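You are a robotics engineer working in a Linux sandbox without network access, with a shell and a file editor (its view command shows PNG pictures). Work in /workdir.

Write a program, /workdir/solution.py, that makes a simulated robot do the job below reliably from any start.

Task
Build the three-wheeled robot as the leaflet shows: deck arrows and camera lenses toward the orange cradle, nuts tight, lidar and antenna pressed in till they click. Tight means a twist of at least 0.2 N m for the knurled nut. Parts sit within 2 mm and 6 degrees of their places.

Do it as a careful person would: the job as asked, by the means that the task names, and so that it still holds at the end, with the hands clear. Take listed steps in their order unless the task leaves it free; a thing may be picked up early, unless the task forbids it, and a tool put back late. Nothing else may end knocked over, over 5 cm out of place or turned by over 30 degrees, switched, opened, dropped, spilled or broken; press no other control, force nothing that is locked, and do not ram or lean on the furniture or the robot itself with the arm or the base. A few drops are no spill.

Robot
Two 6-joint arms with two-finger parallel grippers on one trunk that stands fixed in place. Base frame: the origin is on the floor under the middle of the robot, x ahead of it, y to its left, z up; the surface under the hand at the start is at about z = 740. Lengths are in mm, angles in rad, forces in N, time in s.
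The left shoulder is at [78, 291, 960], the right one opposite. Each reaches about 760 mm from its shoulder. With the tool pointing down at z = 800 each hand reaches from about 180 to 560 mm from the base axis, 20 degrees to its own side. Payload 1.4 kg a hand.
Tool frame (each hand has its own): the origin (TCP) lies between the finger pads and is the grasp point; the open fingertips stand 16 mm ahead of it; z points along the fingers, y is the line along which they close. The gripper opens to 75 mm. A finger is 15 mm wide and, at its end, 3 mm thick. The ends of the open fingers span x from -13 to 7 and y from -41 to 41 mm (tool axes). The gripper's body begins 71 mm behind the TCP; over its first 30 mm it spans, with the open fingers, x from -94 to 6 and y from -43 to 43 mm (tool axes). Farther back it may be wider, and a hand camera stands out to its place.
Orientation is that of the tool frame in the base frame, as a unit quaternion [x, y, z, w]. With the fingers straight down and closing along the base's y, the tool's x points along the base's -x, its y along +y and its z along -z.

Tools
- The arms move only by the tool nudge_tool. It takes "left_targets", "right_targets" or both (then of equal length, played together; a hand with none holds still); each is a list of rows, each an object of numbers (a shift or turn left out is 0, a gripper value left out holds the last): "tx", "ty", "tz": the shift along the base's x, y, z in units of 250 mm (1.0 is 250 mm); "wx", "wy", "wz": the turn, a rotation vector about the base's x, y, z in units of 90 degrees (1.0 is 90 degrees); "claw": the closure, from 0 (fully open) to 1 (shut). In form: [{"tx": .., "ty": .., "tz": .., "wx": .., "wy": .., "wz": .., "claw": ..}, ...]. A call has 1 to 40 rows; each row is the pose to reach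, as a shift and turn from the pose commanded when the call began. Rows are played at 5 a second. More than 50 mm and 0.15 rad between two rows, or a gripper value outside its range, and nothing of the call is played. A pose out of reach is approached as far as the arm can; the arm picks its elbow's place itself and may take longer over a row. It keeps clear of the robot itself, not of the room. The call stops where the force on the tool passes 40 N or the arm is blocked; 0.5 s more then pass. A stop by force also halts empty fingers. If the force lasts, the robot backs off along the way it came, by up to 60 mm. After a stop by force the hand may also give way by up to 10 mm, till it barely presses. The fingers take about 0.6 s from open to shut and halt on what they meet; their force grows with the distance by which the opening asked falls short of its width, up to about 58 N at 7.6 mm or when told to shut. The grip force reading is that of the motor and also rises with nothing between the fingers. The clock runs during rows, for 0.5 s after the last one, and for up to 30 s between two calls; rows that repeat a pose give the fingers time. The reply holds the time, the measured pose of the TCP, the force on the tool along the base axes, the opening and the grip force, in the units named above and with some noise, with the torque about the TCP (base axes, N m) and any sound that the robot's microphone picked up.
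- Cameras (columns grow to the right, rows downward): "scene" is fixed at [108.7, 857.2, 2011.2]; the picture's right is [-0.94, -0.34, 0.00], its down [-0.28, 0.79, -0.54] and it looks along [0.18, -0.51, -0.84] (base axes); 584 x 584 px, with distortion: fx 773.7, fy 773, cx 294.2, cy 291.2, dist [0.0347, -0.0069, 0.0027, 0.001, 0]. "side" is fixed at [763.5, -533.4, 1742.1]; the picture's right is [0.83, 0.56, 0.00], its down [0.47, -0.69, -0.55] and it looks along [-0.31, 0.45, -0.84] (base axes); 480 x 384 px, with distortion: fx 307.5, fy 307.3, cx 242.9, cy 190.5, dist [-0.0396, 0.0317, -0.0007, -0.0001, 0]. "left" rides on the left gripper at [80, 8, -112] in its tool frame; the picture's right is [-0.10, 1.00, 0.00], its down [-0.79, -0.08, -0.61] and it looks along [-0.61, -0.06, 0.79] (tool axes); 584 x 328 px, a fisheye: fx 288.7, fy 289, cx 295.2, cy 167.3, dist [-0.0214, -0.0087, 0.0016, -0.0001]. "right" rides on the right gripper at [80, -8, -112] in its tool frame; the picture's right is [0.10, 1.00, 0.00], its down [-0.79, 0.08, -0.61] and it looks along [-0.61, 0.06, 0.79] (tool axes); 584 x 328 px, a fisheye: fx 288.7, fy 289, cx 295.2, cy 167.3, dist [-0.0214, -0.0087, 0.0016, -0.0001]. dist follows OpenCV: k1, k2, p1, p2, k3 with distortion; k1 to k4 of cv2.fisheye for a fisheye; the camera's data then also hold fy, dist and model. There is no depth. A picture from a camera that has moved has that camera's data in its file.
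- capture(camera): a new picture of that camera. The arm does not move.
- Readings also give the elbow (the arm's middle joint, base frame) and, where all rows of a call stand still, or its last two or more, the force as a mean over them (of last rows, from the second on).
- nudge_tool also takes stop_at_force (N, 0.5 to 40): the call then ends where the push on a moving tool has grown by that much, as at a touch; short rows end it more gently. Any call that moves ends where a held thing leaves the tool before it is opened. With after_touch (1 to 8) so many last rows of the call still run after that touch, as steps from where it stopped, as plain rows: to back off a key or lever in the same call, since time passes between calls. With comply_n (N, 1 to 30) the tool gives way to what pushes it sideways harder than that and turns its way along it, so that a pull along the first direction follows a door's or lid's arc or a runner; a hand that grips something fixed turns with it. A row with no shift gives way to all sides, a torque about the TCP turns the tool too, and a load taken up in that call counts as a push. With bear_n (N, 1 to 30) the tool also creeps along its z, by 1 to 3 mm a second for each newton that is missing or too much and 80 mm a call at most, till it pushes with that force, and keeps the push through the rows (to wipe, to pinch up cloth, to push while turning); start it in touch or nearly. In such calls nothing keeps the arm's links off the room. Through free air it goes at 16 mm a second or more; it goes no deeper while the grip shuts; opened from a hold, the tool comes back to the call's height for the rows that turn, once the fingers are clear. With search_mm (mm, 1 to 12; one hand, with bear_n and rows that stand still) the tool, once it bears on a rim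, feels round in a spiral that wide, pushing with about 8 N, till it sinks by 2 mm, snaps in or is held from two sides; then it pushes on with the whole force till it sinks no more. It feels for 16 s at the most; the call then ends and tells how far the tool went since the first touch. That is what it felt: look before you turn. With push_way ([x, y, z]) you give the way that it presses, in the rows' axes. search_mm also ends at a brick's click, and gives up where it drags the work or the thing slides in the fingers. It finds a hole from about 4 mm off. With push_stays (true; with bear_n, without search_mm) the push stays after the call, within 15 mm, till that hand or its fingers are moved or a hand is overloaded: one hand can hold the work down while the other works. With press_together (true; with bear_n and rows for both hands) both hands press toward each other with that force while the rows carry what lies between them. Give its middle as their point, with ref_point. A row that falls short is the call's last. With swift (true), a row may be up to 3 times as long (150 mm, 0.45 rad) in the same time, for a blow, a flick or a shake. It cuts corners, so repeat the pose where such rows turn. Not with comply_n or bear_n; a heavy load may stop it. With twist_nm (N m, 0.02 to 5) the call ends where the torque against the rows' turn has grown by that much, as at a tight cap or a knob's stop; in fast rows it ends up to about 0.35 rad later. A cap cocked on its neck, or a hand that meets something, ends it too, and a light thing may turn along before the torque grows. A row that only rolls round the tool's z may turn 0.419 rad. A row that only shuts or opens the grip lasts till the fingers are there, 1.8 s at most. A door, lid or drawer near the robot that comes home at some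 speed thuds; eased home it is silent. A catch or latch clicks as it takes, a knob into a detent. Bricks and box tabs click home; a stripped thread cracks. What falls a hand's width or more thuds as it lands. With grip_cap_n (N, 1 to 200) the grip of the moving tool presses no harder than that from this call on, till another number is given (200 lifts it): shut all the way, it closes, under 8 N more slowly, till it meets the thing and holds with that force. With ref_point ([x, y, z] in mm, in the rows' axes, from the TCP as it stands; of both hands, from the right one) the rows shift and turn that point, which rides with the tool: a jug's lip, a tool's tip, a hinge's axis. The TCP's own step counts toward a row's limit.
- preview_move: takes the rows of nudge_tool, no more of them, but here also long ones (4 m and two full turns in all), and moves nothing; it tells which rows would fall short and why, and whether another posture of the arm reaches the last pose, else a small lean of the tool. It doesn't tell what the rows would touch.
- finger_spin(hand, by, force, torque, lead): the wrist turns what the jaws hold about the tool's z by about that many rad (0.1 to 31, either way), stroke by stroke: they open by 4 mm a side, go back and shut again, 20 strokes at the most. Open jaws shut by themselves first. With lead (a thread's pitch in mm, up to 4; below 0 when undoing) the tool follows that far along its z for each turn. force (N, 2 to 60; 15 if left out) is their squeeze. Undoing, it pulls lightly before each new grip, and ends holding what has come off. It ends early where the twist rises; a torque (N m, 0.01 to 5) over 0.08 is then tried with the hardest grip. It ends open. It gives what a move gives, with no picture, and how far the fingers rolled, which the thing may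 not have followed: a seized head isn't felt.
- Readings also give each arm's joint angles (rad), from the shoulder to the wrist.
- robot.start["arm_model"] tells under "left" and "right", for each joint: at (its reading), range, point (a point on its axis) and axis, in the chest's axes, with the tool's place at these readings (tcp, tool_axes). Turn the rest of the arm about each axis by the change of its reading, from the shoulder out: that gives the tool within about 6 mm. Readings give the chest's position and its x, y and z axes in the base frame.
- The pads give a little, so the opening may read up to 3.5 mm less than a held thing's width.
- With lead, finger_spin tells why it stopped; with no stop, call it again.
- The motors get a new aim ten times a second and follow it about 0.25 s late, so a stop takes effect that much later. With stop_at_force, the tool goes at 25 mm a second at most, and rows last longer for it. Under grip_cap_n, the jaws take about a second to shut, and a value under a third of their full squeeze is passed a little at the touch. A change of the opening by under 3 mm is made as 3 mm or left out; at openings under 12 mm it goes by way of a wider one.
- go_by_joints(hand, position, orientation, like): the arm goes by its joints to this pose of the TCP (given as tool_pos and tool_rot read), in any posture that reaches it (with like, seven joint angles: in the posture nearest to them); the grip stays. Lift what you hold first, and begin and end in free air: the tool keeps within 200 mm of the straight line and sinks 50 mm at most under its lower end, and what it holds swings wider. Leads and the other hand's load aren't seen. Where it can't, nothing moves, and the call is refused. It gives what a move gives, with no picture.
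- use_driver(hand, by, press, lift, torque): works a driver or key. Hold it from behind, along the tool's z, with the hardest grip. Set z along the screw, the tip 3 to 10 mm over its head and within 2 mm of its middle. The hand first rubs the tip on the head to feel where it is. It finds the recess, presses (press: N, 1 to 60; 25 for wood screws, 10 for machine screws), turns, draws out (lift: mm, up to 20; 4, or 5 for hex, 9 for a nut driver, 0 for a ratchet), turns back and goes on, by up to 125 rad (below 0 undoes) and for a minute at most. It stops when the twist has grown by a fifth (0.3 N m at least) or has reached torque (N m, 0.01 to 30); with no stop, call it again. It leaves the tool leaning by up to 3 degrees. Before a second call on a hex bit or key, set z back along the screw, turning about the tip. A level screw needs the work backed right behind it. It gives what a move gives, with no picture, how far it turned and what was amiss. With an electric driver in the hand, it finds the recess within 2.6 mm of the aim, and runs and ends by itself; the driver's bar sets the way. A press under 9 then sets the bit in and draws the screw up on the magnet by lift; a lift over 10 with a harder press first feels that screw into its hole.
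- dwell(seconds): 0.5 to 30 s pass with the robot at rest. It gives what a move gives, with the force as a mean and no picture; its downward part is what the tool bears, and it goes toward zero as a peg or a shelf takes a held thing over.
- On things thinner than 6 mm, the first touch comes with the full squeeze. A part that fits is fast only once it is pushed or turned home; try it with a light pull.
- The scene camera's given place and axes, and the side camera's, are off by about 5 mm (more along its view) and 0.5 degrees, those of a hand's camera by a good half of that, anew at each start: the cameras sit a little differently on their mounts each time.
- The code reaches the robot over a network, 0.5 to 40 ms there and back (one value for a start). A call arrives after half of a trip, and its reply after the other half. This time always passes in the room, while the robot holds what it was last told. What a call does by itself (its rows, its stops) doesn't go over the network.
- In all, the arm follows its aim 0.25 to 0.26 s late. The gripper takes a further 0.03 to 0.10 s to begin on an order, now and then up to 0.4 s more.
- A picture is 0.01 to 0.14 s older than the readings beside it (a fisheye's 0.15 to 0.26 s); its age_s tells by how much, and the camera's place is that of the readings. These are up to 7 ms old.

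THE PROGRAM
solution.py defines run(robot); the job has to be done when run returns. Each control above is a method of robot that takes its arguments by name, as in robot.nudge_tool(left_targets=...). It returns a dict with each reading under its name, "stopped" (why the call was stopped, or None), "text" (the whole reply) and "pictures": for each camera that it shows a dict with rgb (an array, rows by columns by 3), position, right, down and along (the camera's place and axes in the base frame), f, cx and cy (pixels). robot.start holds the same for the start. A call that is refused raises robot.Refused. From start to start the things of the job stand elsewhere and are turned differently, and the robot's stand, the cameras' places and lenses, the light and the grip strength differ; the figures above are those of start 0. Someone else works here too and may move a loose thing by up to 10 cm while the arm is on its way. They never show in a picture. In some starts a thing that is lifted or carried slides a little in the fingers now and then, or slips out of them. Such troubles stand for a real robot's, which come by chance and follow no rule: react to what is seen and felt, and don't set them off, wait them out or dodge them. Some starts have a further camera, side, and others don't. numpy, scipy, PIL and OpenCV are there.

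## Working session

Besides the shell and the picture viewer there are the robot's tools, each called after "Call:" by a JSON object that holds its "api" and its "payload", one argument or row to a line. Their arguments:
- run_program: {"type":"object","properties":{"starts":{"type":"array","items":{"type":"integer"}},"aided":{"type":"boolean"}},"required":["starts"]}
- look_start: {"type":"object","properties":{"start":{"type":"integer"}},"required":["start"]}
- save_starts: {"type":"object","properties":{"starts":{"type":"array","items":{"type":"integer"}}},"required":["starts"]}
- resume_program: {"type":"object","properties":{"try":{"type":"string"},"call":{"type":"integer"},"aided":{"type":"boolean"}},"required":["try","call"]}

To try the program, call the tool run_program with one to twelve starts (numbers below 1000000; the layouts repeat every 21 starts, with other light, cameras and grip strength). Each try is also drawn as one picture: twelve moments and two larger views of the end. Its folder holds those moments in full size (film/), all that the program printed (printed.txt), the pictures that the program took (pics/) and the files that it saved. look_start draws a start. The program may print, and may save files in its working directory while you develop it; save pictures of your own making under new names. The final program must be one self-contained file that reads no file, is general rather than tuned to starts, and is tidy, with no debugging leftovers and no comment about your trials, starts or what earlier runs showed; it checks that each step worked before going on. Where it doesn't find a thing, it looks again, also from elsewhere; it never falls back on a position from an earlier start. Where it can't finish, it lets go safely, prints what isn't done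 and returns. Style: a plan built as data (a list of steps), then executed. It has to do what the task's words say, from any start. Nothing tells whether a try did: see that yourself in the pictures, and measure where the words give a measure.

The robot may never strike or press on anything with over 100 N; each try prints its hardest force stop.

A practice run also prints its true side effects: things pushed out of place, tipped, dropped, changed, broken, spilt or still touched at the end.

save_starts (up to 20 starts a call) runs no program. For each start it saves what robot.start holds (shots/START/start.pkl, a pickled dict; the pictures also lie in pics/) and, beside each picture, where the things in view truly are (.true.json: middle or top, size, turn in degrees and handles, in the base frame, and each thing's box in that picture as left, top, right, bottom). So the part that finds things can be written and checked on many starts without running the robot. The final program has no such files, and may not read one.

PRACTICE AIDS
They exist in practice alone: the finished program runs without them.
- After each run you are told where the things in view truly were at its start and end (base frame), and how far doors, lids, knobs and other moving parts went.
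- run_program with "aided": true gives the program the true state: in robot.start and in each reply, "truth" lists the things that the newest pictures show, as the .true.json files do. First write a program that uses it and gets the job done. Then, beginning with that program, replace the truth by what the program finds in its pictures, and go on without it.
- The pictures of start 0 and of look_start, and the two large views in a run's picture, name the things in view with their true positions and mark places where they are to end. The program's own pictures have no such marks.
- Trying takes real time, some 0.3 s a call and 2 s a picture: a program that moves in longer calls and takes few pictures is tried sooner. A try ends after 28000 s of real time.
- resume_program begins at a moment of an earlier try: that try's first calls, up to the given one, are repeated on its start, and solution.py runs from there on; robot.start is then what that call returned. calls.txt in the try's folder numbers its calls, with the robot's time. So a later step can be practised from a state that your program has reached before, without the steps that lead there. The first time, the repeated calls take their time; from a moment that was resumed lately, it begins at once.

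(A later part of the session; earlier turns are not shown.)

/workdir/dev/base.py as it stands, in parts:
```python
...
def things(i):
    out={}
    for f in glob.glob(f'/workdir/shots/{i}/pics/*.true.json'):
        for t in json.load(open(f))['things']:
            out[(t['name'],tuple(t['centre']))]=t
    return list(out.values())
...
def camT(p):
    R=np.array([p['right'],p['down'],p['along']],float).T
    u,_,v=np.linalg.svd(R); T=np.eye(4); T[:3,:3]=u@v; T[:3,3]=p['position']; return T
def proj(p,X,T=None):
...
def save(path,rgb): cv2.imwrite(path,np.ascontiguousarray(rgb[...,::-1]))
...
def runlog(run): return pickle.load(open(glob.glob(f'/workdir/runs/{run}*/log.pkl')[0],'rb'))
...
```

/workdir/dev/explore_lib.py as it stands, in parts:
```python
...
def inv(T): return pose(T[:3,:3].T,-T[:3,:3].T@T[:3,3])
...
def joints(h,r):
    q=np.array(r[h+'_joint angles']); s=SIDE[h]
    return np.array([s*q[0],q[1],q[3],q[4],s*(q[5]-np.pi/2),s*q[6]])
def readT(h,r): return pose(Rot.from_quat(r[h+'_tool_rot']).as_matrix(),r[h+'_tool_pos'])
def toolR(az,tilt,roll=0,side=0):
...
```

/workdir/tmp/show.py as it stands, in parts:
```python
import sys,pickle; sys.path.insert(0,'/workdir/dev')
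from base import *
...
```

View /workdir/tmp/a.png

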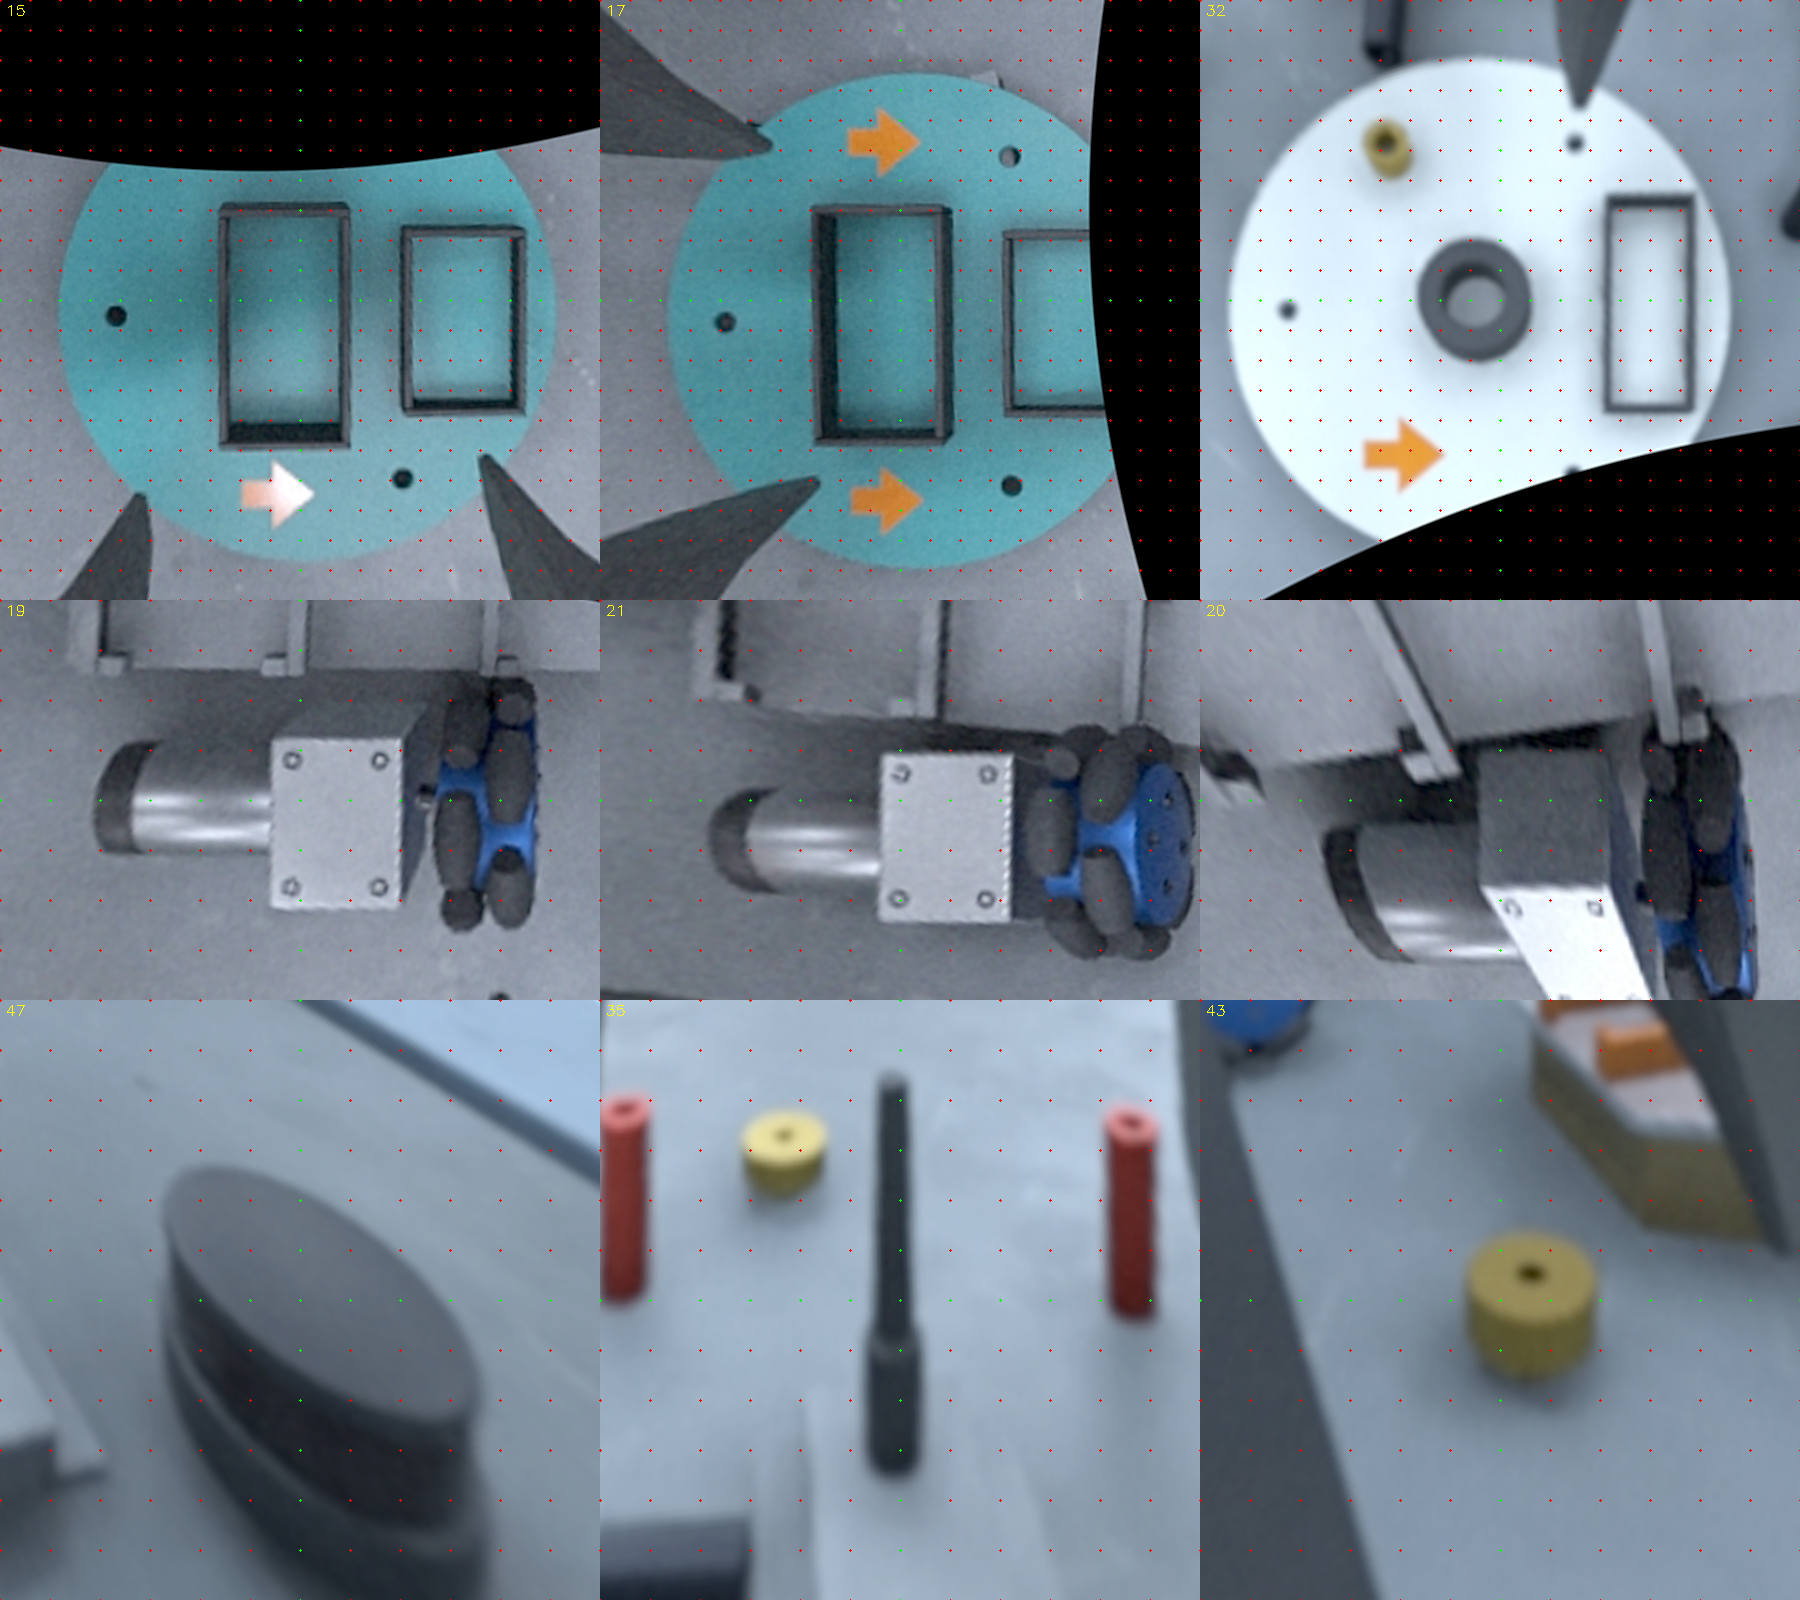

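```bash
cd /workdir; cat > src/a_math.py <<'E'
"""Builds the three-wheeled robot of the leaflet with two soft arms.

Every part has a model of convex solids. Fitting these models to the edges in the pictures tells where
the parts are and, in the same filter, how far the arms truly are from their readings. A planner picks
hand and grasp so that both the pick and the seat can be reached, by way of the bench where need be.
PLAN lists the leaflet's steps; each is checked by eye and by feel before the next one begins.
Lengths are in mm, angles in rad unless a name or a call says degrees.
"""
import itertools
from dataclasses import dataclass

import cv2
import numpy as np
from numpy import radians
from numpy.linalg import norm
from scipy.spatial import ConvexHull
from scipy.spatial.transform import Rotation

BENCH = 740.0
UP = np.array([0.0, 0.0, 1.0])
HANDS = ("left", "right")


# ---------------------------------------------------------------- poses

def pose(rotation=np.eye(3), at=(0, 0, 0)):
    rotation, at = np.asarray(rotation, float), np.asarray(at, float)
    out = np.zeros(np.broadcast_shapes(rotation.shape[:-2], at.shape[:-1]) + (4, 4))
    out[..., :3, :3], out[..., :3, 3], out[..., 3, 3] = rotation, at, 1
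    return out


def turn(axis, angle):
    """The pose (or poses) turned about x, y or z."""
    angle = np.asarray(angle, float)
    i, j = {"x": (1, 2), "y": (2, 0), "z": (0, 1)}[axis]
    out = np.tile(np.eye(4), angle.shape + (1, 1))
    out[..., i, i] = out[..., j, j] = np.cos(angle)
    out[..., j, i], out[..., i, j] = np.sin(angle), -np.sin(angle)
    return out


def shift(x=0.0, y=0.0, z=0.0):
    return pose(at=np.stack(np.broadcast_arrays(x, y, z), -1))


def inverse(frame):
    back = np.swapaxes(frame[..., :3, :3], -1, -2)
    return pose(back, -(back @ frame[..., :3, 3:])[..., 0])


def carry(frame, points):
    """Points of a frame (or of each of several) in the frame's parent."""
    return np.asarray(points, float) @ np.swapaxes(frame[..., :3, :3], -1, -2) + (
        frame[..., None, :3, 3] if frame.ndim > 2 else frame[:3, 3])


def spin(vector):
    return Rotation.from_rotvec(vector).as_matrix()


def twisted(frame, twist):
    """The frame shifted by twist[:3] and turned about its own origin by twist[3:], in its parent's axes."""
    return pose(spin(twist[3:]) @ frame[:3, :3], frame[:3, 3] + twist[:3])


def twist_between(start, end):
    return np.r_[end[:3, 3] - start[:3, 3], Rotation.from_matrix(end[:3, :3] @ start[:3, :3].T).as_rotvec()]


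def twist_at(offset):
    """Takes a twist to a point that lies at this offset from the twist's own."""
    out = np.eye(6)
    out[:3, 3:] = np.cross(np.eye(3), offset).T
    return out


def twist_axes(frame):
    return np.kron(np.eye(2), frame[:3, :3])


def unit(vectors):
    return vectors / np.maximum(norm(vectors, axis=-1, keepdims=True), 1e-12)


def spread(*sigmas):
    """Covariance of a pose from its spread in x, y, z (mm) and about x, y, z (degrees)."""
    return np.diag(np.r_[sigmas[:3], radians(sigmas[3:])] ** 2)


# ---------------------------------------------------------------- arm geometry

SIDE = {"left": -1, "right": 1}
JOINT_LOW = np.array([-2.55, -1.535, 0.035, -1.535, -1.535, -2.059])
JOINT_HIGH = np.array([2.55, 2.059, 3.054, 1.535, 1.535, 2.059])
LINKS = np.array([(0, 0, 0), (20, 0, 0), (0, 0, 264), (-60, 0, 245), (0, 0, 74), (0, 0, 0), (44, 0, 166.3)], float)
JOINT_AXES = "zyyyxz"


def arm_base(hand):
    return np.array([60.0, -300.0 * SIDE[hand], 960.0])


def arm_frames(hand, joints):
    """The frames of the six joints and of the tool."""
    frame, frames = pose(at=arm_base(hand)), []
    for k, axis in enumerate(JOINT_AXES):
        frame = frame @ pose(at=LINKS[k]) @ turn(axis, joints[..., k])
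        frames.append(frame)
    return frames + [frame @ pose(at=LINKS[6])]


def tool_at(hand, joints):
    return arm_frames(hand, joints)[-1]


def jacobian(hand, joints, point):
    frames = arm_frames(hand, joints)
    axes = np.array([frame[:3, "xyz".index(axis)] for frame, axis in zip(frames, JOINT_AXES)])
    levers = point - np.array([frame[:3, 3] for frame in frames[:6]])
    return np.vstack([np.cross(axes, levers).T, axes.T])


def joints_for(hand, tool):
    """Joint angles for tool poses; nan where the arm is too short."""
    wrist = tool[..., :3, 3] - tool[..., :3, :3] @ LINKS[6] - arm_base(hand)
    heading = np.arctan2(wrist[..., 1], wrist[..., 0])
    m = turn("z", -heading) @ tool
    pitch = np.arctan2(m[..., 0, 2], m[..., 2, 2]) % (2 * np.pi)
    out = np.hypot(wrist[..., 0], wrist[..., 1]) - LINKS[1, 0] - LINKS[4, 2] * np.sin(pitch)
    high = wrist[..., 2] - LINKS[4, 2] * np.cos(pitch)
    upper, fore = norm(LINKS[2]), norm(LINKS[3])
    cosine = (out ** 2 + high ** 2 - upper ** 2 - fore ** 2) / (2 * upper * fore)
    bend = np.arccos(np.where(abs(cosine) <= 1, cosine, np.nan))
    shoulder = np.arctan2(out, high) - np.arctan2(fore * np.sin(bend), upper + fore * np.cos(bend))
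    elbow = bend + np.arctan2(-LINKS[3, 0], LINKS[3, 2])
    return np.stack([heading, shoulder, elbow, pitch - shoulder - elbow,
                     -np.arcsin(np.clip(m[..., 1, 2], -1, 1)), np.arctan2(m[..., 1, 0], m[..., 1, 1])], -1)


def gravity_load(hand, joints):
    """Roughly the arm's own weight on each joint, N m."""
    frames = arm_frames(hand, joints)
    masses = [(1, 1.4, (0, 0, 132)), (2, 1.0, (-45, 0, 125)), (3, 0.45, (45, 0, 65)), (5, 0.9, (3, 0, 50))]
    load = np.zeros(6)
    for link, mass, middle in masses:
        load[:link + 1] -= 0.00981 * mass * jacobian(hand, joints, carry(frames[link], middle))[2, :link + 1]
    return load


E
cat > src/b_shapes.py <<'E'
# ---------------------------------------------------------------- shapes

# Colour seen from above with the bench as (1, 1, 1), and how much its brightness varies.
MATERIALS = {
    "unknown": ((1.0, 1.0, 1.0), 0.8), "bench": ((1.0, 1.0, 1.0), 0.22), "fixture": ((1.15, 1.15, 1.15), 0.3),
    "black": ((0.33, 0.33, 0.33), 0.12), "dark": ((0.48, 0.48, 0.48), 0.18), "hole": ((0.45, 0.45, 0.45), 0.35),
    "gripper": ((0.33, 0.33, 0.33), 0.12), "steel": ((0.95, 0.95, 0.95), 0.45), "alloy": ((1.4, 1.4, 1.4), 0.45),
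    "plate": ((1.7, 1.7, 1.7), 0.3), "white": ((1.9, 1.88, 1.8), 0.2), "wood": ((1.35, 1.0, 0.5), 0.3),
    "teal": ((0.45, 1.15, 1.1), 0.2), "orange": ((1.9, 0.95, 0.3), 0.3), "red": ((1.6, 0.42, 0.33), 0.25),
    "brass": ((1.5, 1.2, 0.45), 0.35), "yellow": ((1.85, 1.5, 0.25), 0.3), "purple": ((0.6, 0.27, 0.95), 0.2),
    "blue": ((0.2, 0.45, 1.0), 0.25),
}
MATERIAL_NAMES = list(MATERIALS)
TO_TONES = np.array([[1 / 3, 1 / 3, 1 / 3], [0.6, -0.6, 0], [0.3, 0.3, -0.6]]).T
MATERIAL_TONES = np.array([colour for colour, _ in MATERIALS.values()]) @ TO_TONES
MATERIAL_SPREAD = np.array([varies for _, varies in MATERIALS.values()])


def prism(outline, bottom, top, material):
    return np.array([(x, y, z) for z in (bottom, top) for x, y in outline], float), material


def box(xs, ys, zs, material):
    return prism(list(itertools.product(xs, ys)), *zs, material)


def cylinder(radius, bottom, top, material, at=(0, 0), top_radius=None, sides=24):
    angles = np.arange(sides) * 2 * np.pi / sides
    ring = np.c_[np.cos(angles), np.sin(angles), 0 * angles] * 2 / (1 + np.cos(np.pi / sides))
    return np.vstack([ring * radius + (*at, bottom), ring * (top_radius or radius) + (*at, top)]), material


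def moved(frame, solids):
    return [(carry(frame, points), material) for points, material in solids]


def threefold(solids):
    return [solid for k in range(3) for solid in moved(turn("z", k * 2 * np.pi / 3), solids)]


def rim(middle, half_x, half_y, wall, bottom, top):
    """A rectangular frame, given by its inner half sizes."""
    x0, x1, y = middle - half_x, middle + half_x, half_y + wall
    return [box(xs, ys, (bottom, top), "black") for xs, ys in (
        ((x0 - wall, x0), (-y, y)), ((x1, x1 + wall), (-y, y)),
        ((x0 - wall, x1 + wall), (half_y, y)), ((x0 - wall, x1 + wall), (-y, -half_y)))]


class Shape:
    """Convex solids, with points along their edges and over their faces."""

    def __init__(self, solids, step=2.0):
        self.solids = solids
        self.corners = np.vstack([points for points, _ in solids])
        self.middle = (self.corners.min(0) + self.corners.max(0)) / 2
        self.radius = norm(self.corners - self.middle, axis=1).max()
        planes, edges, faces, first = [], [], [], 0
        for points, material in solids:
            hull = ConvexHull(points)
            face = np.argmax(abs(hull.equations[:, None] - hull.equations).max(2) < 1e-4, axis=1)
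            planes.append(hull.equations[np.unique(face)])
            for i, neighbours in enumerate(hull.neighbors):
                for j in neighbours[(neighbours > i) & (face[neighbours] != face[i])]:
                    a, b = np.intersect1d(hull.simplices[i], hull.simplices[j])
                    count = max(1, int(norm(points[a] - points[b]) / step))
                    edges += [(first + a, first + b, (k + 0.5) / count, *hull.equations[i, :3], *hull.equations[j, :3])
                              for k in range(count)]
                faces.append((points[hull.simplices[i]], hull.equations[i, :3], MATERIAL_NAMES.index(material)))
            first += len(points)
        self.planes = np.vstack(planes)
        self.starts = np.cumsum([0] + [len(p) for p in planes[:-1]])
        self.plane_solid = np.repeat(np.arange(len(planes)), [len(p) for p in planes])
        self.materials = np.array([MATERIAL_NAMES.index(material) for _, material in solids])
        edges = np.array(edges)
        self.edge_ends, self.edge_part = edges[:, :2].astype(int), edges[:, 2:3]
        a, b = self.corners[self.edge_ends.T]
        self.edge_points, self.edge_ways = a + (b - a) * self.edge_part, unit(b - a)
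        self.edge_faces = edges[:, 3:6], edges[:, 6:9]
        self.edge_round = (edges[:, 3:6] * edges[:, 6:9]).sum(1) > 0.85
        self._cover(faces)

    def _cover(self, faces, count=6000):
        corners, normals, materials = (np.array(column) for column in zip(*faces))
        areas = norm(np.cross(corners[:, 1] - corners[:, 0], corners[:, 2] - corners[:, 0]), axis=1) / 2
        random = np.random.default_rng(0)
        face = random.choice(len(areas), count, p=areas / areas.sum())
        points = (corners[face] * random.dirichlet((1, 1, 1), count)[..., None]).sum(1)
        outer = self.distance(points + 0.3 * normals[face]) > 0
        self.skin, self.skin_normals = points[outer], normals[face][outer]
        self.skin_materials, self.skin_area = materials[face][outer], areas.sum() * outer.mean()

    def distance(self, points):
        """Distance from the surface, negative inside (too small off corners)."""
        heights = points @ self.planes[:, :3].T + self.planes[:, 3]
        return np.maximum.reduceat(heights, self.starts, axis=1).min(1)

    def hit(self, origin, ways):
        """Depth (inf for a miss), material and normal at which rays from one point meet the shape."""
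        heights = (self.planes[:, :3] @ origin + self.planes[:, 3]).astype(np.float32)
        slopes = (ways @ self.planes[:, :3].T).astype(np.float32) + np.float32(1e-12)
        depths = -heights / slopes
        entries = np.where(slopes < 0, depths, -np.inf)
        enter = np.maximum.reduceat(entries, self.starts, axis=1)
        leave = np.minimum.reduceat(np.where(slopes < 0, np.inf, depths), self.starts, axis=1)
        enter = np.where((enter < leave) & (enter > 0), enter, np.inf)
        solid = enter.argmin(1)
        plane = np.where(self.plane_solid == solid[:, None], entries, -np.inf).argmax(1)
        return enter.min(1), self.materials[solid], self.planes[plane, :3]


E
cat > dev/dims.py <<'E'
# parametric models for offline fitting
D0=dict(
 plate_top=28,plate_t=4,hex_a=95,hex_b=80,stud_r=64.5,stud_w=3,stud_top=130,cr_in=57,cr_out=95,cr_w=18.5,cr_t=4,cr_h=10,lip_w=13,lip_t=4,
 blk_in=81,blk_out=90,blk_w=15,blk_top=33,blk_mid=24,wood_a=94,wood_b=79,
 deck_r=85,deck_t=5,hole_r=3.6,hole_c=64.5,bat_x=-7,bat_hx=18.7,bat_hy=36.7,bat_top=17,wall=3,cmp_x=53,cmp_hx=17.7,cmp_hy=28.7,cmp_top=12,
 ar_x=-12,ar_y=60,uar_x=-27,uar_y=-49,
 cam_x=57,cam_hx=12.7,cam_hy=33.7,cam_top=11,ring_r=18.5,ring_in=10.5,ring_top=18,sock_x=-31,sock_y=52,sock_r=7.5,sock_in=4,sock_top=15,
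 db_x=14,db_y=18,db_z=17,db_zb=17,mot_r=12.5,mot_end=-46,cap=-39,wh_in=20,wh_out=41,wh_r=26,hub_r=19,
 sp_r=7,sp_in=3.6,sh_l=15,lg_l=25,nut_r=13,nut_top=17,nut_mid=6,nut_hub=8,nut_in=3,
 bt_x=36,bt_y=18,bt_z=30,cp_x=28,cp_y=17,cp_z=22,st_x=12,st_y=33,st_z=28,
 li_r=23,li_top=50,li_bot=10,li_peg=10,li_r2=21,li_mid=26,an_r=5.5,an_bot=10,an_mid=36,an_top=110,an_r1=3.8,an_r2=3,
 f_x=7,f_tipx=-8,f_tip=16,f_tipt=3,f_kz=-2,f_kt=6.5,f_kx=-22,f_bz=-50,f_bt=27,f_bx=-66,f_bi=2)
def models(d):
    g=type('d',(),d); M={}
    def hexa(a,b):
        w=(b-a*.5)/np.sin(np.pi/3); return [carry(turn('z',k*2*np.pi/3),(a,s*w,0))[:2] for k in range(3) for s in(-1,1)]
    def cradle(m): return [box(xs,(s*y0,s*(g.cr_w+g.cr_t)),(g.plate_top,g.plate_top+g.cr_h),m) for s in(-1,1) for xs,y0 in(((g.cr_in,g.cr_out),g.cr_w),((g.cr_in,g.cr_in+g.lip_t),g.lip_w),((g.cr_out-g.lip_t,g.cr_out),g.lip_w))]
    M['chassis']=[prism(hexa(g.hex_a,g.hex_b),g.plate_top-g.plate_t,g.plate_top,'plate'),prism(hexa(g.wood_a,g.wood_b),0,g.plate_top-g.plate_t,'wood'),*cradle('orange'),*threefold(cradle('black'))[6:],
      *threefold([cylinder(g.stud_w,g.plate_top,g.stud_top,'steel',(-g.stud_r,0),sides=16),box((-g.blk_out,-g.blk_in),(-g.blk_w,g.blk_w),(g.blk_mid,g.blk_top),'dark'),box((-g.blk_out,-g.wood_b),(-g.blk_w,g.blk_w),(0,g.blk_mid),'wood')])]
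    holes=threefold([cylinder(g.hole_r,1,g.deck_t+.05,'hole',(-g.hole_c,0),sides=12)])
    def arrow(x,y): return [prism([(x+7,y-11.5),(x+7,y+11.5),(x+21,y)],1,g.deck_t+.1,'orange'),box((x-4,x+7),(y-5,y+5),(1,g.deck_t+.1),'orange')]
    M['lower']=[cylinder(g.deck_r,0,g.deck_t,'teal',sides=72),*holes,*rim(g.bat_x,g.bat_hx,g.bat_hy,g.wall,g.deck_t,g.bat_top),*rim(g.cmp_x,g.cmp_hx,g.cmp_hy,g.wall,g.deck_t,g.cmp_top),*arrow(g.ar_x,g.ar_y),*arrow(g.ar_x,-g.ar_y)]
    M['upper']=[cylinder(g.deck_r,0,g.deck_t,'white',sides=72),*holes,*rim(g.cam_x,g.cam_hx,g.cam_hy,g.wall,g.deck_t,g.cam_top),cylinder(g.ring_r,g.deck_t,g.ring_top,'black',sides=32),cylinder(g.ring_in,g.deck_t,g.ring_top+.05,'hole'),
      cylinder(g.sock_r,g.deck_t,g.sock_top,'brass',(g.sock_x,g.sock_y)),cylinder(g.sock_in,g.deck_t,g.sock_top+.05,'hole',(g.sock_x,g.sock_y),sides=12),*arrow(g.uar_x-8,g.uar_y)]
    M['drive']=[box((-g.db_x,g.db_x),(-g.db_y,g.db_y),(-g.db_zb,g.db_z),'alloy'),*moved(turn('y',np.pi/2),[cylinder(g.mot_r,g.cap,-g.db_x,'steel'),cylinder(g.mot_r,g.mot_end,g.cap,'black'),cylinder(g.wh_r,g.wh_in,g.wh_out,'black'),cylinder(g.hub_r,g.wh_in,g.wh_out+.5,'blue')])]
    for n,l,m in(('short',g.sh_l,'black'),('long',g.lg_l,'red')): M[n]=[cylinder(g.sp_r,-l,l,m),cylinder(g.sp_in,-l-.05,l+.05,'hole',sides=12)]
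    M['nut']=[cylinder(g.nut_r,g.nut_mid,g.nut_top,'brass'),cylinder(g.nut_hub,0,g.nut_mid,'brass'),cylinder(g.nut_in,-.05,g.nut_top+.05,'hole',sides=12)]
    M['battery']=[box((-g.bt_y,g.bt_y),(-g.bt_x,g.bt_x),(0,g.bt_z),'yellow')]
    M['computer']=[box((-g.cp_y,g.cp_y),(-g.cp_x,g.cp_x),(0,g.cp_z),'purple')]
    M['stereo']=[box((-g.st_x,g.st_x),(-g.st_y,g.st_y),(0,g.st_z),'alloy')]
    M['lidar']=[cylinder(g.li_r,g.li_bot,g.li_mid,'dark',sides=32),cylinder(g.li_r2,g.li_mid,g.li_top,'dark',sides=32),cylinder(g.li_peg,0,g.li_bot,'dark')]
    M['antenna']=[cylinder(g.an_r,g.an_bot,g.an_mid,'black',sides=16),cylinder(g.an_r1,g.an_mid,g.an_top,'black',top_radius=g.an_r2,sides=16)]
    def sec(z,x0,y0,y1): return [(x,y,z) for x in(x0,g.f_x) for y in(y0,y1)]
    f=[(np.array(sec(g.f_tip,g.f_tipx,0,g.f_tipt)+sec(g.f_kz,g.f_kx,0,g.f_kt),float),'gripper'),(np.array(sec(g.f_kz,g.f_kx,0,g.f_kt)+sec(g.f_bz,g.f_bx,g.f_bi,g.f_bt),float),'gripper')]
    M['finger+']=f; M['finger-']=[(p*(1,-1,1),m) for p,m in f]
    M['palm']=[box((-96,9),(-66,66),(-90,-46),'unknown')]
    return M
E
cat > src/d_vision.py <<'E'
# ---------------------------------------------------------------- pictures

class Picture:
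    """One picture with its lens. Its tones are brightness and two colour differences, the bench being (1, 0, 0)."""

    def __init__(self, camera, data):
        self.camera, self.rgb = camera, np.asarray(data["rgb"])
        self.focal = np.array([data["f"], data.get("fy", data["f"])])
        self.centre = np.array([data["cx"], data["cy"]])
        self.fisheye = data.get("model") == "fisheye"
        self.dist = np.asarray(data.get("dist", np.zeros(5)), float)
        u, _, v = np.linalg.svd(np.array([data["right"], data["down"], data["along"]], float).T)
        self.read_pose = pose(u @ v, data["position"])
        self.size = np.array(self.rgb.shape[1::-1])
        self.tones = self.posture = None

    def balance(self, bench_colour):
        self.tones = (cv2.GaussianBlur(self.rgb.astype(np.float32), (0, 0), 0.6) / bench_colour @ TO_TONES
                      ).astype(np.float32)

    def pixels(self, points):
        """Pixels of points that are given in the camera's frame."""
        k = self.dist
        if self.fisheye:
            off = np.hypot(points[..., 0], points[..., 1]) + 1e-9
            angle = np.minimum(np.arctan2(off, points[..., 2]), 1.4)
            flat = points[..., :2] * (angle * np.polyval([*k[3::-1], 1], angle ** 2) / off)[..., None]
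        else:
            x, y = (np.clip(points[..., i] / np.maximum(points[..., 2], 1e-3), -1.3, 1.3) for i in (0, 1))
            r2 = x * x + y * y
            gain = np.polyval([k[4], k[1], k[0], 1], r2)
            flat = np.stack([x * gain + 2 * k[2] * x * y + k[3] * (r2 + 2 * x * x),
                             y * gain + k[2] * (r2 + 2 * y * y) + 2 * k[3] * x * y], -1)
        return flat * self.focal + self.centre

    def rays(self, pixels):
        matrix = np.array([[self.focal[0], 0, self.centre[0]], [0, self.focal[1], self.centre[1]], [0, 0, 1]])
        undo = cv2.fisheye.undistortPoints if self.fisheye else cv2.undistortPoints
        flat = undo(np.ascontiguousarray(pixels, float).reshape(-1, 1, 2), matrix, self.dist)[:, 0]
        return unit(np.c_[flat, np.ones(len(flat))])

    def shows(self, pixels, border=3):
        inside = ((pixels > border) & (pixels < self.size - 1 - border)).all(-1)
        return inside & (norm((pixels - self.centre) / self.focal, axis=-1) < 0.98) if self.fisheye else inside


def sample(image, pixels):
    """The image's values at a two-dimensional array of pixels."""
    pixels = np.asarray(pixels, np.float32)
    return cv2.remap(image, pixels[..., 0], pixels[..., 1], cv2.INTER_LINEAR, borderMode=cv2.BORDER_REPLICATE)


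# ---------------------------------------------------------------- what is known, and how well

class Belief:
    """A Kalman filter over named blocks of six numbers, each a pose or a plain vector."""

    def __init__(self):
        self.values, self.slots, self.cov = {}, {}, np.zeros((0, 0))

    def span(self, name):
        return slice(6 * self.slots[name], 6 * self.slots[name] + 6)

    def put(self, name, value, cov, follows=None):
        """(Re)defines a block whose error is noise of this covariance plus a linear map of other blocks' errors."""
        if name not in self.slots:
            self.slots[name] = min(set(range(len(self.slots) + 1)) - set(self.slots.values()))
            self.cov = np.pad(self.cov, (0, max(0, 6 * self.slots[name] + 6 - len(self.cov))))
        mapping = self.matrix(follows or {})
        cross, span = mapping @ self.cov, self.span(name)
        self.cov[span], self.cov[:, span] = cross, cross.T
        self.cov[span, span] = cross @ mapping.T + cov
        self.values[name] = value

    def loosen(self, name, cov):
        self.cov[self.span(name), self.span(name)] += cov

    def drop(self, name):
        self.slots.pop(name, None)
        self.values.pop(name, None)

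    def matrix(self, parts):
        out = np.zeros((6, len(self.cov)))
        for name, part in parts.items():
            out[:, self.span(name)] += part
        return out

    def stepped(self, values, step):
        return {name: twisted(value, step[self.span(name)]) if value.ndim == 2 else value + step[self.span(name)]
                for name, value in values.items()}


@dataclass(eq=False)
class Body:
    """A rigid thing. Its pose is a block of the belief, in the base frame or in that of the hand that holds it."""
    kind: str
    shape: Shape
    hand: str = None
    seated: bool = False


@dataclass
class Posture:
    """An arm as it was read, and the factors by which the blocks of its error model turn its joints."""
    hand: str
    joints: np.ndarray
    tool: np.ndarray
    factors: dict


@dataclass
class Edges:
    """Points on a body's visible edges, with the edges found across each of them in a picture."""
    index: np.ndarray
    pixels: np.ndarray
    normals: np.ndarray
    slopes: np.ndarray
    steps: np.ndarray
    filters: np.ndarray
    trust: np.ndarray
    offsets: np.ndarray = None
    scores: np.ndarray = None


class Sight:
    """Keeps the belief about arms, cameras and bodies, and corrects it from pictures."""

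    def __init__(self):
        self.belief, self.bodies, self.postures, self.openings = Belief(), [], {}, {}
        self.bench_colours, self.bench_area = {}, np.array([[300.0, -450], [750, 450]])
        self.random = np.random.default_rng(1)
        self.fingers = {}
        for hand in HANDS:
            for block, degrees in JOINT_ERRORS.items():
                self.belief.put((hand, block), np.zeros(6), np.diag(radians(degrees) ** 2))
            self.belief.put((hand, "mount"), np.eye(4), spread(2.5, 2.5, 2.5, 0.35, 0.35, 0.35))
            self.fingers[hand] = [Body(kind, SHAPES[kind], hand) for kind in ("finger+", "finger-", "palm")]

    # ---- arms and cameras

    def read(self, hand, joints, tool, opening):
        """Takes in an arm's readings. The part of its error that follows no rule fades as its joints move."""
        old = self.postures.get(hand)
        play = np.zeros(6)
        if old:
            travel = joints - old.joints
            travel *= abs(travel) > 0.0015
            play = np.clip(old.factors[hand, "play"] + travel / 0.004, -1, 1)
            keep = np.exp(-abs(travel) / 0.25 - norm(travel) / 1.0 - 0.05 * (travel != 0))
            block = hand, "rest"
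            self.belief.put(block, self.belief.values[block] * keep,
                            np.diag(radians(JOINT_ERRORS["rest"]) ** 2 * (1 - keep ** 2)), {block: np.diag(keep)})
        self.postures[hand] = Posture(hand, joints, tool, self.factors(hand, joints, play))
        self.openings[hand] = opening
        for body, side in zip(self.fingers[hand], (0.5, -0.5, 0)):
            self.belief.put(body, shift(y=side * opening), spread(0.1, 0.3, 0.1, 0.02, 0.02, 0.02))

    @staticmethod
    def factors(hand, joints, play):
        return {(hand, "zero"): np.ones(6), (hand, "sag"): gravity_load(hand, joints),
                (hand, "play"): play, (hand, "rest"): np.ones(6)}

    def joint_error(self, factors):
        return sum(self.belief.values[block] * factor for block, factor in factors.items())

    def take(self, camera, data):
        picture = Picture(camera, data)
        if camera in HANDS:
            now = self.postures[camera]
            rest = camera, "rest"
            self.belief.put(picture, self.belief.values[rest], np.diag(radians([0.02] * 6) ** 2), {rest: np.eye(6)})
            factors = {picture if block == rest else block: factor for block, factor in now.factors.items()}
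            picture.posture = Posture(camera, now.joints, picture.read_pose, factors)
            picture.fingers = [(body.shape, inverse(picture.read_pose) @ now.tool @ self.belief.values[body])
                               for body in self.fingers[camera]]
        elif camera not in self.belief.values:
            self.belief.put(camera, np.eye(4), spread(5, 5, 8, 0.5, 0.5, 0.5))
        picture.balance(self.bench_colour(picture))
        return picture

    def bench_colour(self, picture):
        pixels = np.stack(np.meshgrid(*(np.arange(6, n, 12) for n in picture.size)), -1).reshape(-1, 2)
        pixels = pixels[picture.shows(pixels)]
        _, material, _ = self.cast(picture, picture.rays(pixels))
        colours = picture.rgb[pixels[:, 1], pixels[:, 0]][material == MATERIAL_NAMES.index("bench")].astype(float)
        if len(colours) > 40:
            level = colours.sum(1)
            middling = (level >= np.percentile(level, 35)) & (level <= np.percentile(level, 70))
            self.bench_colours[picture.camera] = np.median(colours[middling], axis=0) + 1
        return self.bench_colours.get(picture.camera, np.full(3, 125.0))

    def true_frame(self, posture, local=np.eye(4)):
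        """Where a frame that rides on the tool truly is, and how that depends on the blocks."""
        joints = posture.joints + self.joint_error(posture.factors)
        frame = tool_at(posture.hand, joints) @ inverse(tool_at(posture.hand, posture.joints)) @ posture.tool
        slopes = jacobian(posture.hand, joints, (frame @ local)[:3, 3])
        return frame, {block: slopes * factor for block, factor in posture.factors.items()}

    def linked(self, thing):
        """Pose of a body or of a picture's camera in the base frame, and its slopes by the blocks."""
        if isinstance(thing, Picture):
            block = (thing.camera, "mount") if thing.posture else thing.camera
            local = self.belief.values[block]
            parent, parts = self.true_frame(thing.posture, local) if thing.posture else (thing.read_pose, {})
        else:
            block, local = thing, self.belief.values[thing]
            parent, parts = self.true_frame(self.postures[thing.hand], local) if thing.hand else (np.eye(4), {})
        return parent @ local, {**parts, block: twist_axes(parent)}

    def where(self, thing):
        return self.linked(thing)[0]

    def tool(self, hand):
        return self.true_frame(self.postures[hand])[0]

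    def relation(self, body, other):
        """Matrix from the belief's error to the body's twist against another thing, about the body's origin."""
        (frame, parts), (other_frame, other_parts) = self.linked(body), self.linked(other)
        offset = frame[:3, 3] - other_frame[:3, 3]
        return self.belief.matrix(parts) - twist_at(offset) @ self.belief.matrix(other_parts)

    # ---- bodies

    def add(self, kind, frame, cov, follows=None):
        body = Body(kind, SHAPES[kind])
        self.bodies.append(body)
        self.belief.put(body, frame, cov, follows)
        return body

    def forget(self, thing):
        self.belief.drop(thing)
        if thing in self.bodies:
            self.bodies.remove(thing)

    def cast(self, picture, rays, skip=None):
        """Depth, material and normal that each ray of the picture should meet."""
        camera = self.where(picture)
        origin, ways = camera[:3, 3], rays @ camera[:3, :3].T
        depth = np.where(ways[:, 2] < -0.01, (BENCH - origin[2]) / np.minimum(ways[:, 2], -0.01), 1e5)
        spot = origin[:2] + ways[:, :2] * depth[:, None]
        on_bench = ((spot > self.bench_area[0]) & (spot < self.bench_area[1])).all(1)
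        material = np.where(on_bench, MATERIAL_NAMES.index("bench"), MATERIAL_NAMES.index("unknown"))
        normal = np.tile(UP, (len(rays), 1))
        scene = [(body.shape, self.where(body)) for body in self.bodies if body is not skip]
        if picture.posture:
            unmounted = camera @ inverse(self.belief.values[picture.camera, "mount"])
            scene += [(shape, unmounted @ local) for shape, local in picture.fingers]
        for shape, frame in scene:
            toward = carry(frame, shape.middle) - origin
            along = ways @ toward
            near = np.flatnonzero((toward @ toward - along ** 2 < shape.radius ** 2) & (along > -shape.radius))
            if len(near):
                far, stuff, facing = shape.hit(carry(inverse(frame), origin), ways[near] @ frame[:3, :3])
                closer = far < depth[near]
                near = near[closer]
                depth[near], material[near], normal[near] = far[closer], stuff[closer], facing[closer] @ frame[:3, :3].T
        return depth, material, normal

    # ---- fitting a body to a picture

    def edges(self, picture, body, most=320):
        """The body's edges that the picture should show, with the step in tones that is expected across each."""
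        shape, frame, camera = body.shape, self.where(body), self.where(picture)
        relative = inverse(camera) @ frame
        toward = shape.edge_points - inverse(relative)[:3, 3]
        front = [(faces * toward).sum(1) < 0 for faces in shape.edge_faces]
        index = np.flatnonzero(np.where(shape.edge_round, front[0] != front[1], front[0] | front[1]))
        points = carry(relative, shape.edge_points[index])
        pixels = picture.pixels(points)
        ways = picture.pixels(points + 0.2 * shape.edge_ways[index] @ relative[:3, :3].T) - pixels
        seen = np.flatnonzero(picture.shows(pixels) & (norm(ways, axis=1) * norm(points, axis=1) > 0.05 * picture.focal[0]))
        cells = np.c_[pixels[seen] // 2.5, np.arctan2(ways[seen, 1], ways[seen, 0]) % np.pi // 0.8]
        seen = seen[np.unique(cells, axis=0, return_index=True)[1]]
        seen = self.random.permutation(seen)[:3 * most]
        if len(seen):
            seen = seen[self.cast(picture, unit(points[seen]))[0] > norm(points[seen], axis=1) - 0.7][:int(1.4 * most)]
        if len(seen) < 6:
            return None
        index, points, pixels = index[seen], points[seen], pixels[seen]
        normals = unit(ways[seen])[:, ::-1] * (1, -1)
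        beside = pixels + np.array([-1.6, -0.3, 0.3, 1.6])[:, None, None] * normals
        depth, material, facing = (a.reshape(4, len(seen), *a.shape[1:]) for a in self.cast(picture, picture.rays(beside)))
        light = np.clip(0.62 + 0.38 * facing[..., 2], 0.45, 1)
        tones = MATERIAL_TONES[material] * light[..., None]
        steps = tones[2] - tones[1]
        varies = np.hypot(MATERIAL_SPREAD[material[1]], MATERIAL_SPREAD[material[2]])
        filters = steps / np.c_[varies, [0.12] * len(seen), [0.12] * len(seen)] ** 2
        trust = np.sqrt((filters * steps).sum(1))
        real = (material[1] != material[2]) | ((facing[1] * facing[2]).sum(1) < 0.8) | (abs(depth[1] - depth[2]) > 6)
        clutter = norm(tones[0] - tones[1], axis=1) + norm(tones[3] - tones[2], axis=1)
        usable = real & (clutter < 0.6 * norm(steps, axis=1) + 0.05)
        if body.kind.startswith("finger") or (picture.posture and body.hand != picture.camera):
            hidden = np.isin(material, [MATERIAL_NAMES.index("gripper")]).any(0)
            usable &= hidden if body.kind.startswith("finger") else ~hidden
        gradient = np.stack([(picture.pixels(points + 0.1 * way) - pixels) * 10 for way in camera[:3, :3]], -1)
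        gradient = (gradient * normals[..., None]).sum(1)
        slopes = np.c_[gradient, np.cross(carry(camera, points) - frame[:3, 3], gradient)]
        keep = np.flatnonzero(usable)[:most]
        if len(keep) < 6:
            return None
        return Edges(*(a[keep] for a in (index, pixels, normals, slopes, steps, filters, trust)))

    @staticmethod
    def search(picture, edges, reach):
        """Finds the likeliest few edges across each point."""
        offsets = np.arange(-reach - 1.5, reach + 1.6, 0.5)
        line = edges.pixels[:, None] + offsets[:, None] * edges.normals[:, None]
        along = (edges.normals[:, ::-1] * (1, -1))[:, None]
        profile = sum(sample(picture.tones, line + k * along) for k in (-1, 0, 1)) / 3
        change = profile[:, 4:] - profile[:, :-4]
        sure = edges.trust > 0.9
        expected = np.maximum((edges.filters * edges.steps).sum(1), 1e-6)
        response = np.where(sure[:, None], (change * edges.filters[:, None]).sum(2) / (0.5 * expected[:, None]),
                            abs(change[..., 0]) / 0.2)
        before, middle, after = response[:, :-2], response[:, 1:-1], response[:, 2:]
        peak = (middle > before) & (middle >= after) & (middle > 0.12) & picture.shows(line[:, 3:-3], 1)
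        exact = offsets[3:-3] + 0.25 * (after - before) / np.maximum(2 * middle - before - after, 1e-6)
        score = np.where(peak, np.tanh(1.6 * middle), 0)
        best = np.argsort(-score / (1 + (exact / (1.5 * reach)) ** 2), axis=1)[:, :3 if reach < 8 else 5]
        edges.offsets = np.clip(np.take_along_axis(exact, best, 1), -99, 99)
        edges.scores = np.take_along_axis(score, best, 1)

    def match(self, edges, mean, cov, reach):
        """The twist that best lays the edges on those found: information, its gradient and the share matched."""
        weight = np.clip(edges.trust / 2, 0.25, 1)
        weight *= min(1, EDGE_COUNT / weight.sum())
        root = np.linalg.cholesky(cov + spread(0.02, 0.02, 0.02, 0.01, 0.01, 0.01))
        slopes, offsets = edges.slopes @ root, edges.offsets - (edges.slopes @ mean)[:, None]

        def agree(guesses, width):
            misses = offsets - (guesses @ slopes.T)[..., None]
            fits = edges.scores / (1 + (misses / width) ** 2) ** 2
            best = fits.argmax(-1)[..., None]
            fits, misses = (np.take_along_axis(a, best, -1)[..., 0] for a in (fits, misses))
            return fits * weight, misses, 2 * fits @ weight - (guesses ** 2).sum(1) / 2

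        guesses = np.zeros((1, 6))
        if reach > 4:
            tried = self.random.normal(size=(40 * int(reach), 6))
            guesses = np.vstack([guesses, tried[np.argsort(-agree(tried, max(2, reach / 6))[2])[:int(reach)]]])
        for width in np.r_[np.geomspace(max(2.5, reach / 5), 1.3, 8), 1.3, 1.3]:
            fits, misses, _ = agree(guesses, width)
            fits = fits / (EDGE_NOISE * width / 1.3) ** 2
            guesses = guesses + np.linalg.solve(np.einsum("gn,ni,nj->gij", fits, slopes, slopes, optimize=True) + np.eye(6),
                                                ((fits * misses) @ slopes - guesses)[..., None])[..., 0]
        fits, misses, merit = agree(guesses, 1.3)
        best = merit.argmax()
        share = agree(guesses[best:best + 1], 2.0)[0].sum() / weight.sum()
        weighted = edges.slopes.T * fits[best] / EDGE_NOISE ** 2
        return weighted @ edges.slopes, weighted @ (misses[best] + edges.slopes @ (mean + root @ guesses[best])), share

    def fit(self, picture, body, least=0.45):
        """Corrects the belief by the body's edges in the picture, if at least that share of them is found.

        Returns the share, or None where the picture shows too little of the body.
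        """
        belief = self.belief
        prior, step = belief.values, np.zeros(len(belief.cov))
        for attempt in range(4):
            edges = self.edges(picture, body)
            if edges is None:
                belief.values = prior
                return None
            relation = self.relation(body, picture)
            cross = belief.cov @ relation.T
            cov, done = relation @ cross, relation @ step
            unsure = np.sqrt(np.percentile(((edges.slopes @ cov) * edges.slopes).sum(1), 80))
            reach = np.ceil(np.clip(2.8 * unsure + 2.5, 3, 45) if attempt == 0 else min(4 + unsure / 2, 8))
            self.search(picture, edges, reach)
            if attempt == 0:
                information, gradient, share = self.match(edges, np.zeros(6), cov, reach)
            else:
                information, gradient, share = self.match(edges, np.zeros(6), cov * min(1, 2 / unsure) ** 2, 4)
            gain = cross @ np.linalg.inv(np.eye(6) + information @ cov)
            step = gain @ (gradient + information @ done)
            belief.values = belief.stepped(prior, step)
            if np.percentile(abs(edges.slopes @ (relation @ step - done)), 90) < 1.2:
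                break
        if share < least:
            belief.values = prior
        else:
            belief.cov -= gain @ information @ cross.T
            belief.cov = (belief.cov + belief.cov.T) / 2
        return share


E
cat > dev/devvis.py <<'E'
import sys,pickle,glob,json,time,os
sys.path.insert(0,'/workdir/dev')
for f in ('src/a_math.py','src/b_shapes.py','dev/dims.py'): exec(open('/workdir/'+f).read())
from base import runlog,pics,load,things,save
np.set_printoptions(precision=2,suppress=True,linewidth=200)
DIM=dict(D0)
if os.path.exists('/workdir/dev/dims.json'): DIM.update(json.load(open('/workdir/dev/dims.json')))
SHAPES={k:Shape(v) for k,v in models(DIM).items()}
JOINT_ERRORS={'zero':(.7,.7,.7,2,2,2),'sag':(0,.08,.12,.6,.6,0),'play':(.2,.2,.2,.3,.3,.3),'rest':(.2,.2,.2,.3,.3,.3)}
EDGE_COUNT,EDGE_NOISE=30,.45
exec(open('/workdir/src/d_vision.py').read())
def read(S,r):
    for h in HANDS:
        q=np.array(r[h+'_joint angles']); s=SIDE[h]; q=np.array([s*q[0],q[1],q[3],q[4],s*(q[5]-np.pi/2),s*q[6]])
        S.read(h,q,pose(Rotation.from_quat(r[h+'_tool_rot']).as_matrix(),r[h+'_tool_pos']),r[h+'_gripper_width'])
def draw(S,pic,bodies,sc=2,label=''):
    im=cv2.resize((255*(pic.rgb/255.)**.75).astype(np.uint8),None,fx=sc,fy=sc,interpolation=cv2.INTER_CUBIC)
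    for b in bodies:
        e=S.edges(pic,b,1500)
        if e is None: continue
        for p,t in zip(e.pixels,e.trust):
            x,y=np.round((p+.5)*sc-.5).astype(int); im[y:y+1+(sc>2),x:x+1+(sc>2)]=(0,255,0) if t>.9 else (255,0,255)
    cv2.putText(im,str(label),(4,14),0,.5,(255,255,0),1); return im
def sheet(ims,cols,path='/workdir/tmp/a.png'):
    H=max(i.shape[0] for i in ims);W=max(i.shape[1] for i in ims); m=np.zeros(((len(ims)+cols-1)//cols*H,cols*W,3),np.uint8)
    for k,i in enumerate(ims): m[k//cols*H:k//cols*H+i.shape[0],k%cols*W:k%cols*W+i.shape[1]]=i
    save(path,m)
def truthpose(t):
    n=t['name']; c=np.array(t['centre']); Y=turn('z',radians(t['yaw'])); P=pose(at=c)@Y
    if n=='drive unit': return 'drive',P@turn('y',-radians(t['tilt']))@shift(2.5)
    if 'spacer' in n: return n.split()[0],P@turn('y',radians(t['tilt']))
    if 'deck' in n: return n.split()[0],P@turn('z',-np.pi/2)@shift(z=-t['size'][2]/2)
    k={'robot battery':'battery','robot computer':'computer','stereo camera':'stereo','knurled nut':'nut'}[n]
    return k,P@turn('z',-np.pi/2)@shift(z=-t['size'][2]/2)
E
cat > tmp/t1.py <<'E'
exec(open('/workdir/dev/devvis.py').read())
S=Sight(); C=(380,30)
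ch=S.add('chassis',shift(*C,BENCH)@turn('z',np.pi),spread(3,3,.01,.01,.01,1)); S.bench_area=np.array([[C[0]-220,C[1]-630],[C[0]+480,C[1]+560]])
for t in things(12):
    k,T=truthpose(t)
    if t['tilt']<50: S.add(k,T,spread(.7,.7,.5,1,1,1.5))
ims=[];n=0
for e in runlog('005'):
    read(S,e['r'])
    if e['kind']!='pic': continue
    n+=1; t=time.time(); p=S.take(e['cam'],e['pic']); out=[]
    if n<4: continue
    for b in [ch]+[b for b in S.bodies if b.kind in('lower','upper')]:
        s=S.fit(p,b)
        if s is not None: out.append(f'{b.kind[:2]}{s:.2f}')
    print(n,' '.join(out),f'{time.time()-t:.2f}s',end=' | ')
    if n in(5,10,19,30): ims.append(draw(S,p,S.bodies+S.fingers[e['cam']][:2],1.6,n))
    S.forget(p)
sheet(ims,2)
for h in HANDS:
    for b in JOINT_ERRORS: print(h,b,np.degrees(S.belief.values[h,b]))
    print(twist_between(np.eye(4),S.belief.values[h,'mount']))
E
python3 tmp/t1.py
```

```text
4 ch0.60 lo0.69 up0.81 0.22s | 5 ch0.63 lo0.71 up0.82 0.14s | 6 ch0.63 lo0.73 up0.81 0.12s | 7 ch0.57 up0.75 0.08s | 8 ch0.66 lo0.77 up0.82 0.15s | 9 ch0.59 up0.82 0.10s | 10 ch0.66 lo0.76 up0.99 0.08s | 11 ch0.62 lo0.72 up0.79 0.08s | 12 ch0.62 lo0.82 up0.79 0.09s | 13 ch0.37 lo0.66 up0.35 0.12s | 14 ch0.66 lo0.75 up0.81 0.05s | 15 ch0.56 lo0.62 0.07s | 16 ch0.62 lo0.63 up0.86 0.09s | 17 lo0.59 0.06s | 18 lo0.60 0.05s | 19 ch0.63 lo0.59 up0.86 0.09s | 20 ch0.58 lo0.68 up0.84 0.11s | 21 ch0.63 lo0.69 0.08s | 22 lo0.70 0.08s | 23 lo0.66 0.06s | 24 lo0.66 0.06s | 25  0.02s | 26  0.01s | 27 lo0.60 0.07s | 28 ch0.48 lo0.59 0.06s | 29  0.01s | 30 ch0.51 lo0.63 up0.70 0.22s | 31 ch0.51 lo0.69 up0.65 0.13s | 32 up0.68 0.07s | 33 ch0.53 up0.69 0.07s | 34 ch0.58 up0.74 0.05s | 35 ch0.42 up0.69 0.07s | 36  0.01s | 37 up0.64 0.05s | 38 up0.72 0.05s | 39 up0.67 0.05s | 40  0.01s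 | 41 up0.74 0.03s | 42 ch0.50 up0.67 0.09s | 43 ch0.46 up0.67 0.09s | 44 ch0.58 up0.61 0.10s | 45 ch0.52 lo0.65 up0.85 0.10s | 46 ch0.45 lo0.53 0.08s | 47 ch0.54 lo0.64 up0.63 0.08s | 48 ch0.53 lo0.63 up0.64 0.09s | 49 up0.73 0.06s | 50 up0.68 0.05s | left zero [-0.78 -0.49  0.95 -2.93 -1.66 -1.56]
left sag [ 0.   -0.01  0.19  0.31  0.18  0.  ]
left play [-0.1  -0.12 -0.18 -0.22  0.05 -0.3 ]
left rest [-0.  0.  0.  0. -0. -0.]
[ 0.66  0.3  -5.12 -0.    0.   -0.  ]
right zero [ 1.17 -0.64  1.12 -3.28  2.07  3.36]
right sag [ 0.    0.01  0.18  0.56 -0.04  0.  ]
right play [ 0.07 -0.12 -0.2  -0.13 -0.07 -0.28]
right rest [ 0.1   0.07 -0.03  0.03  0.3  -0.24]
[-0.5   0.08  0.78 -0.01  0.    0.  ]
```

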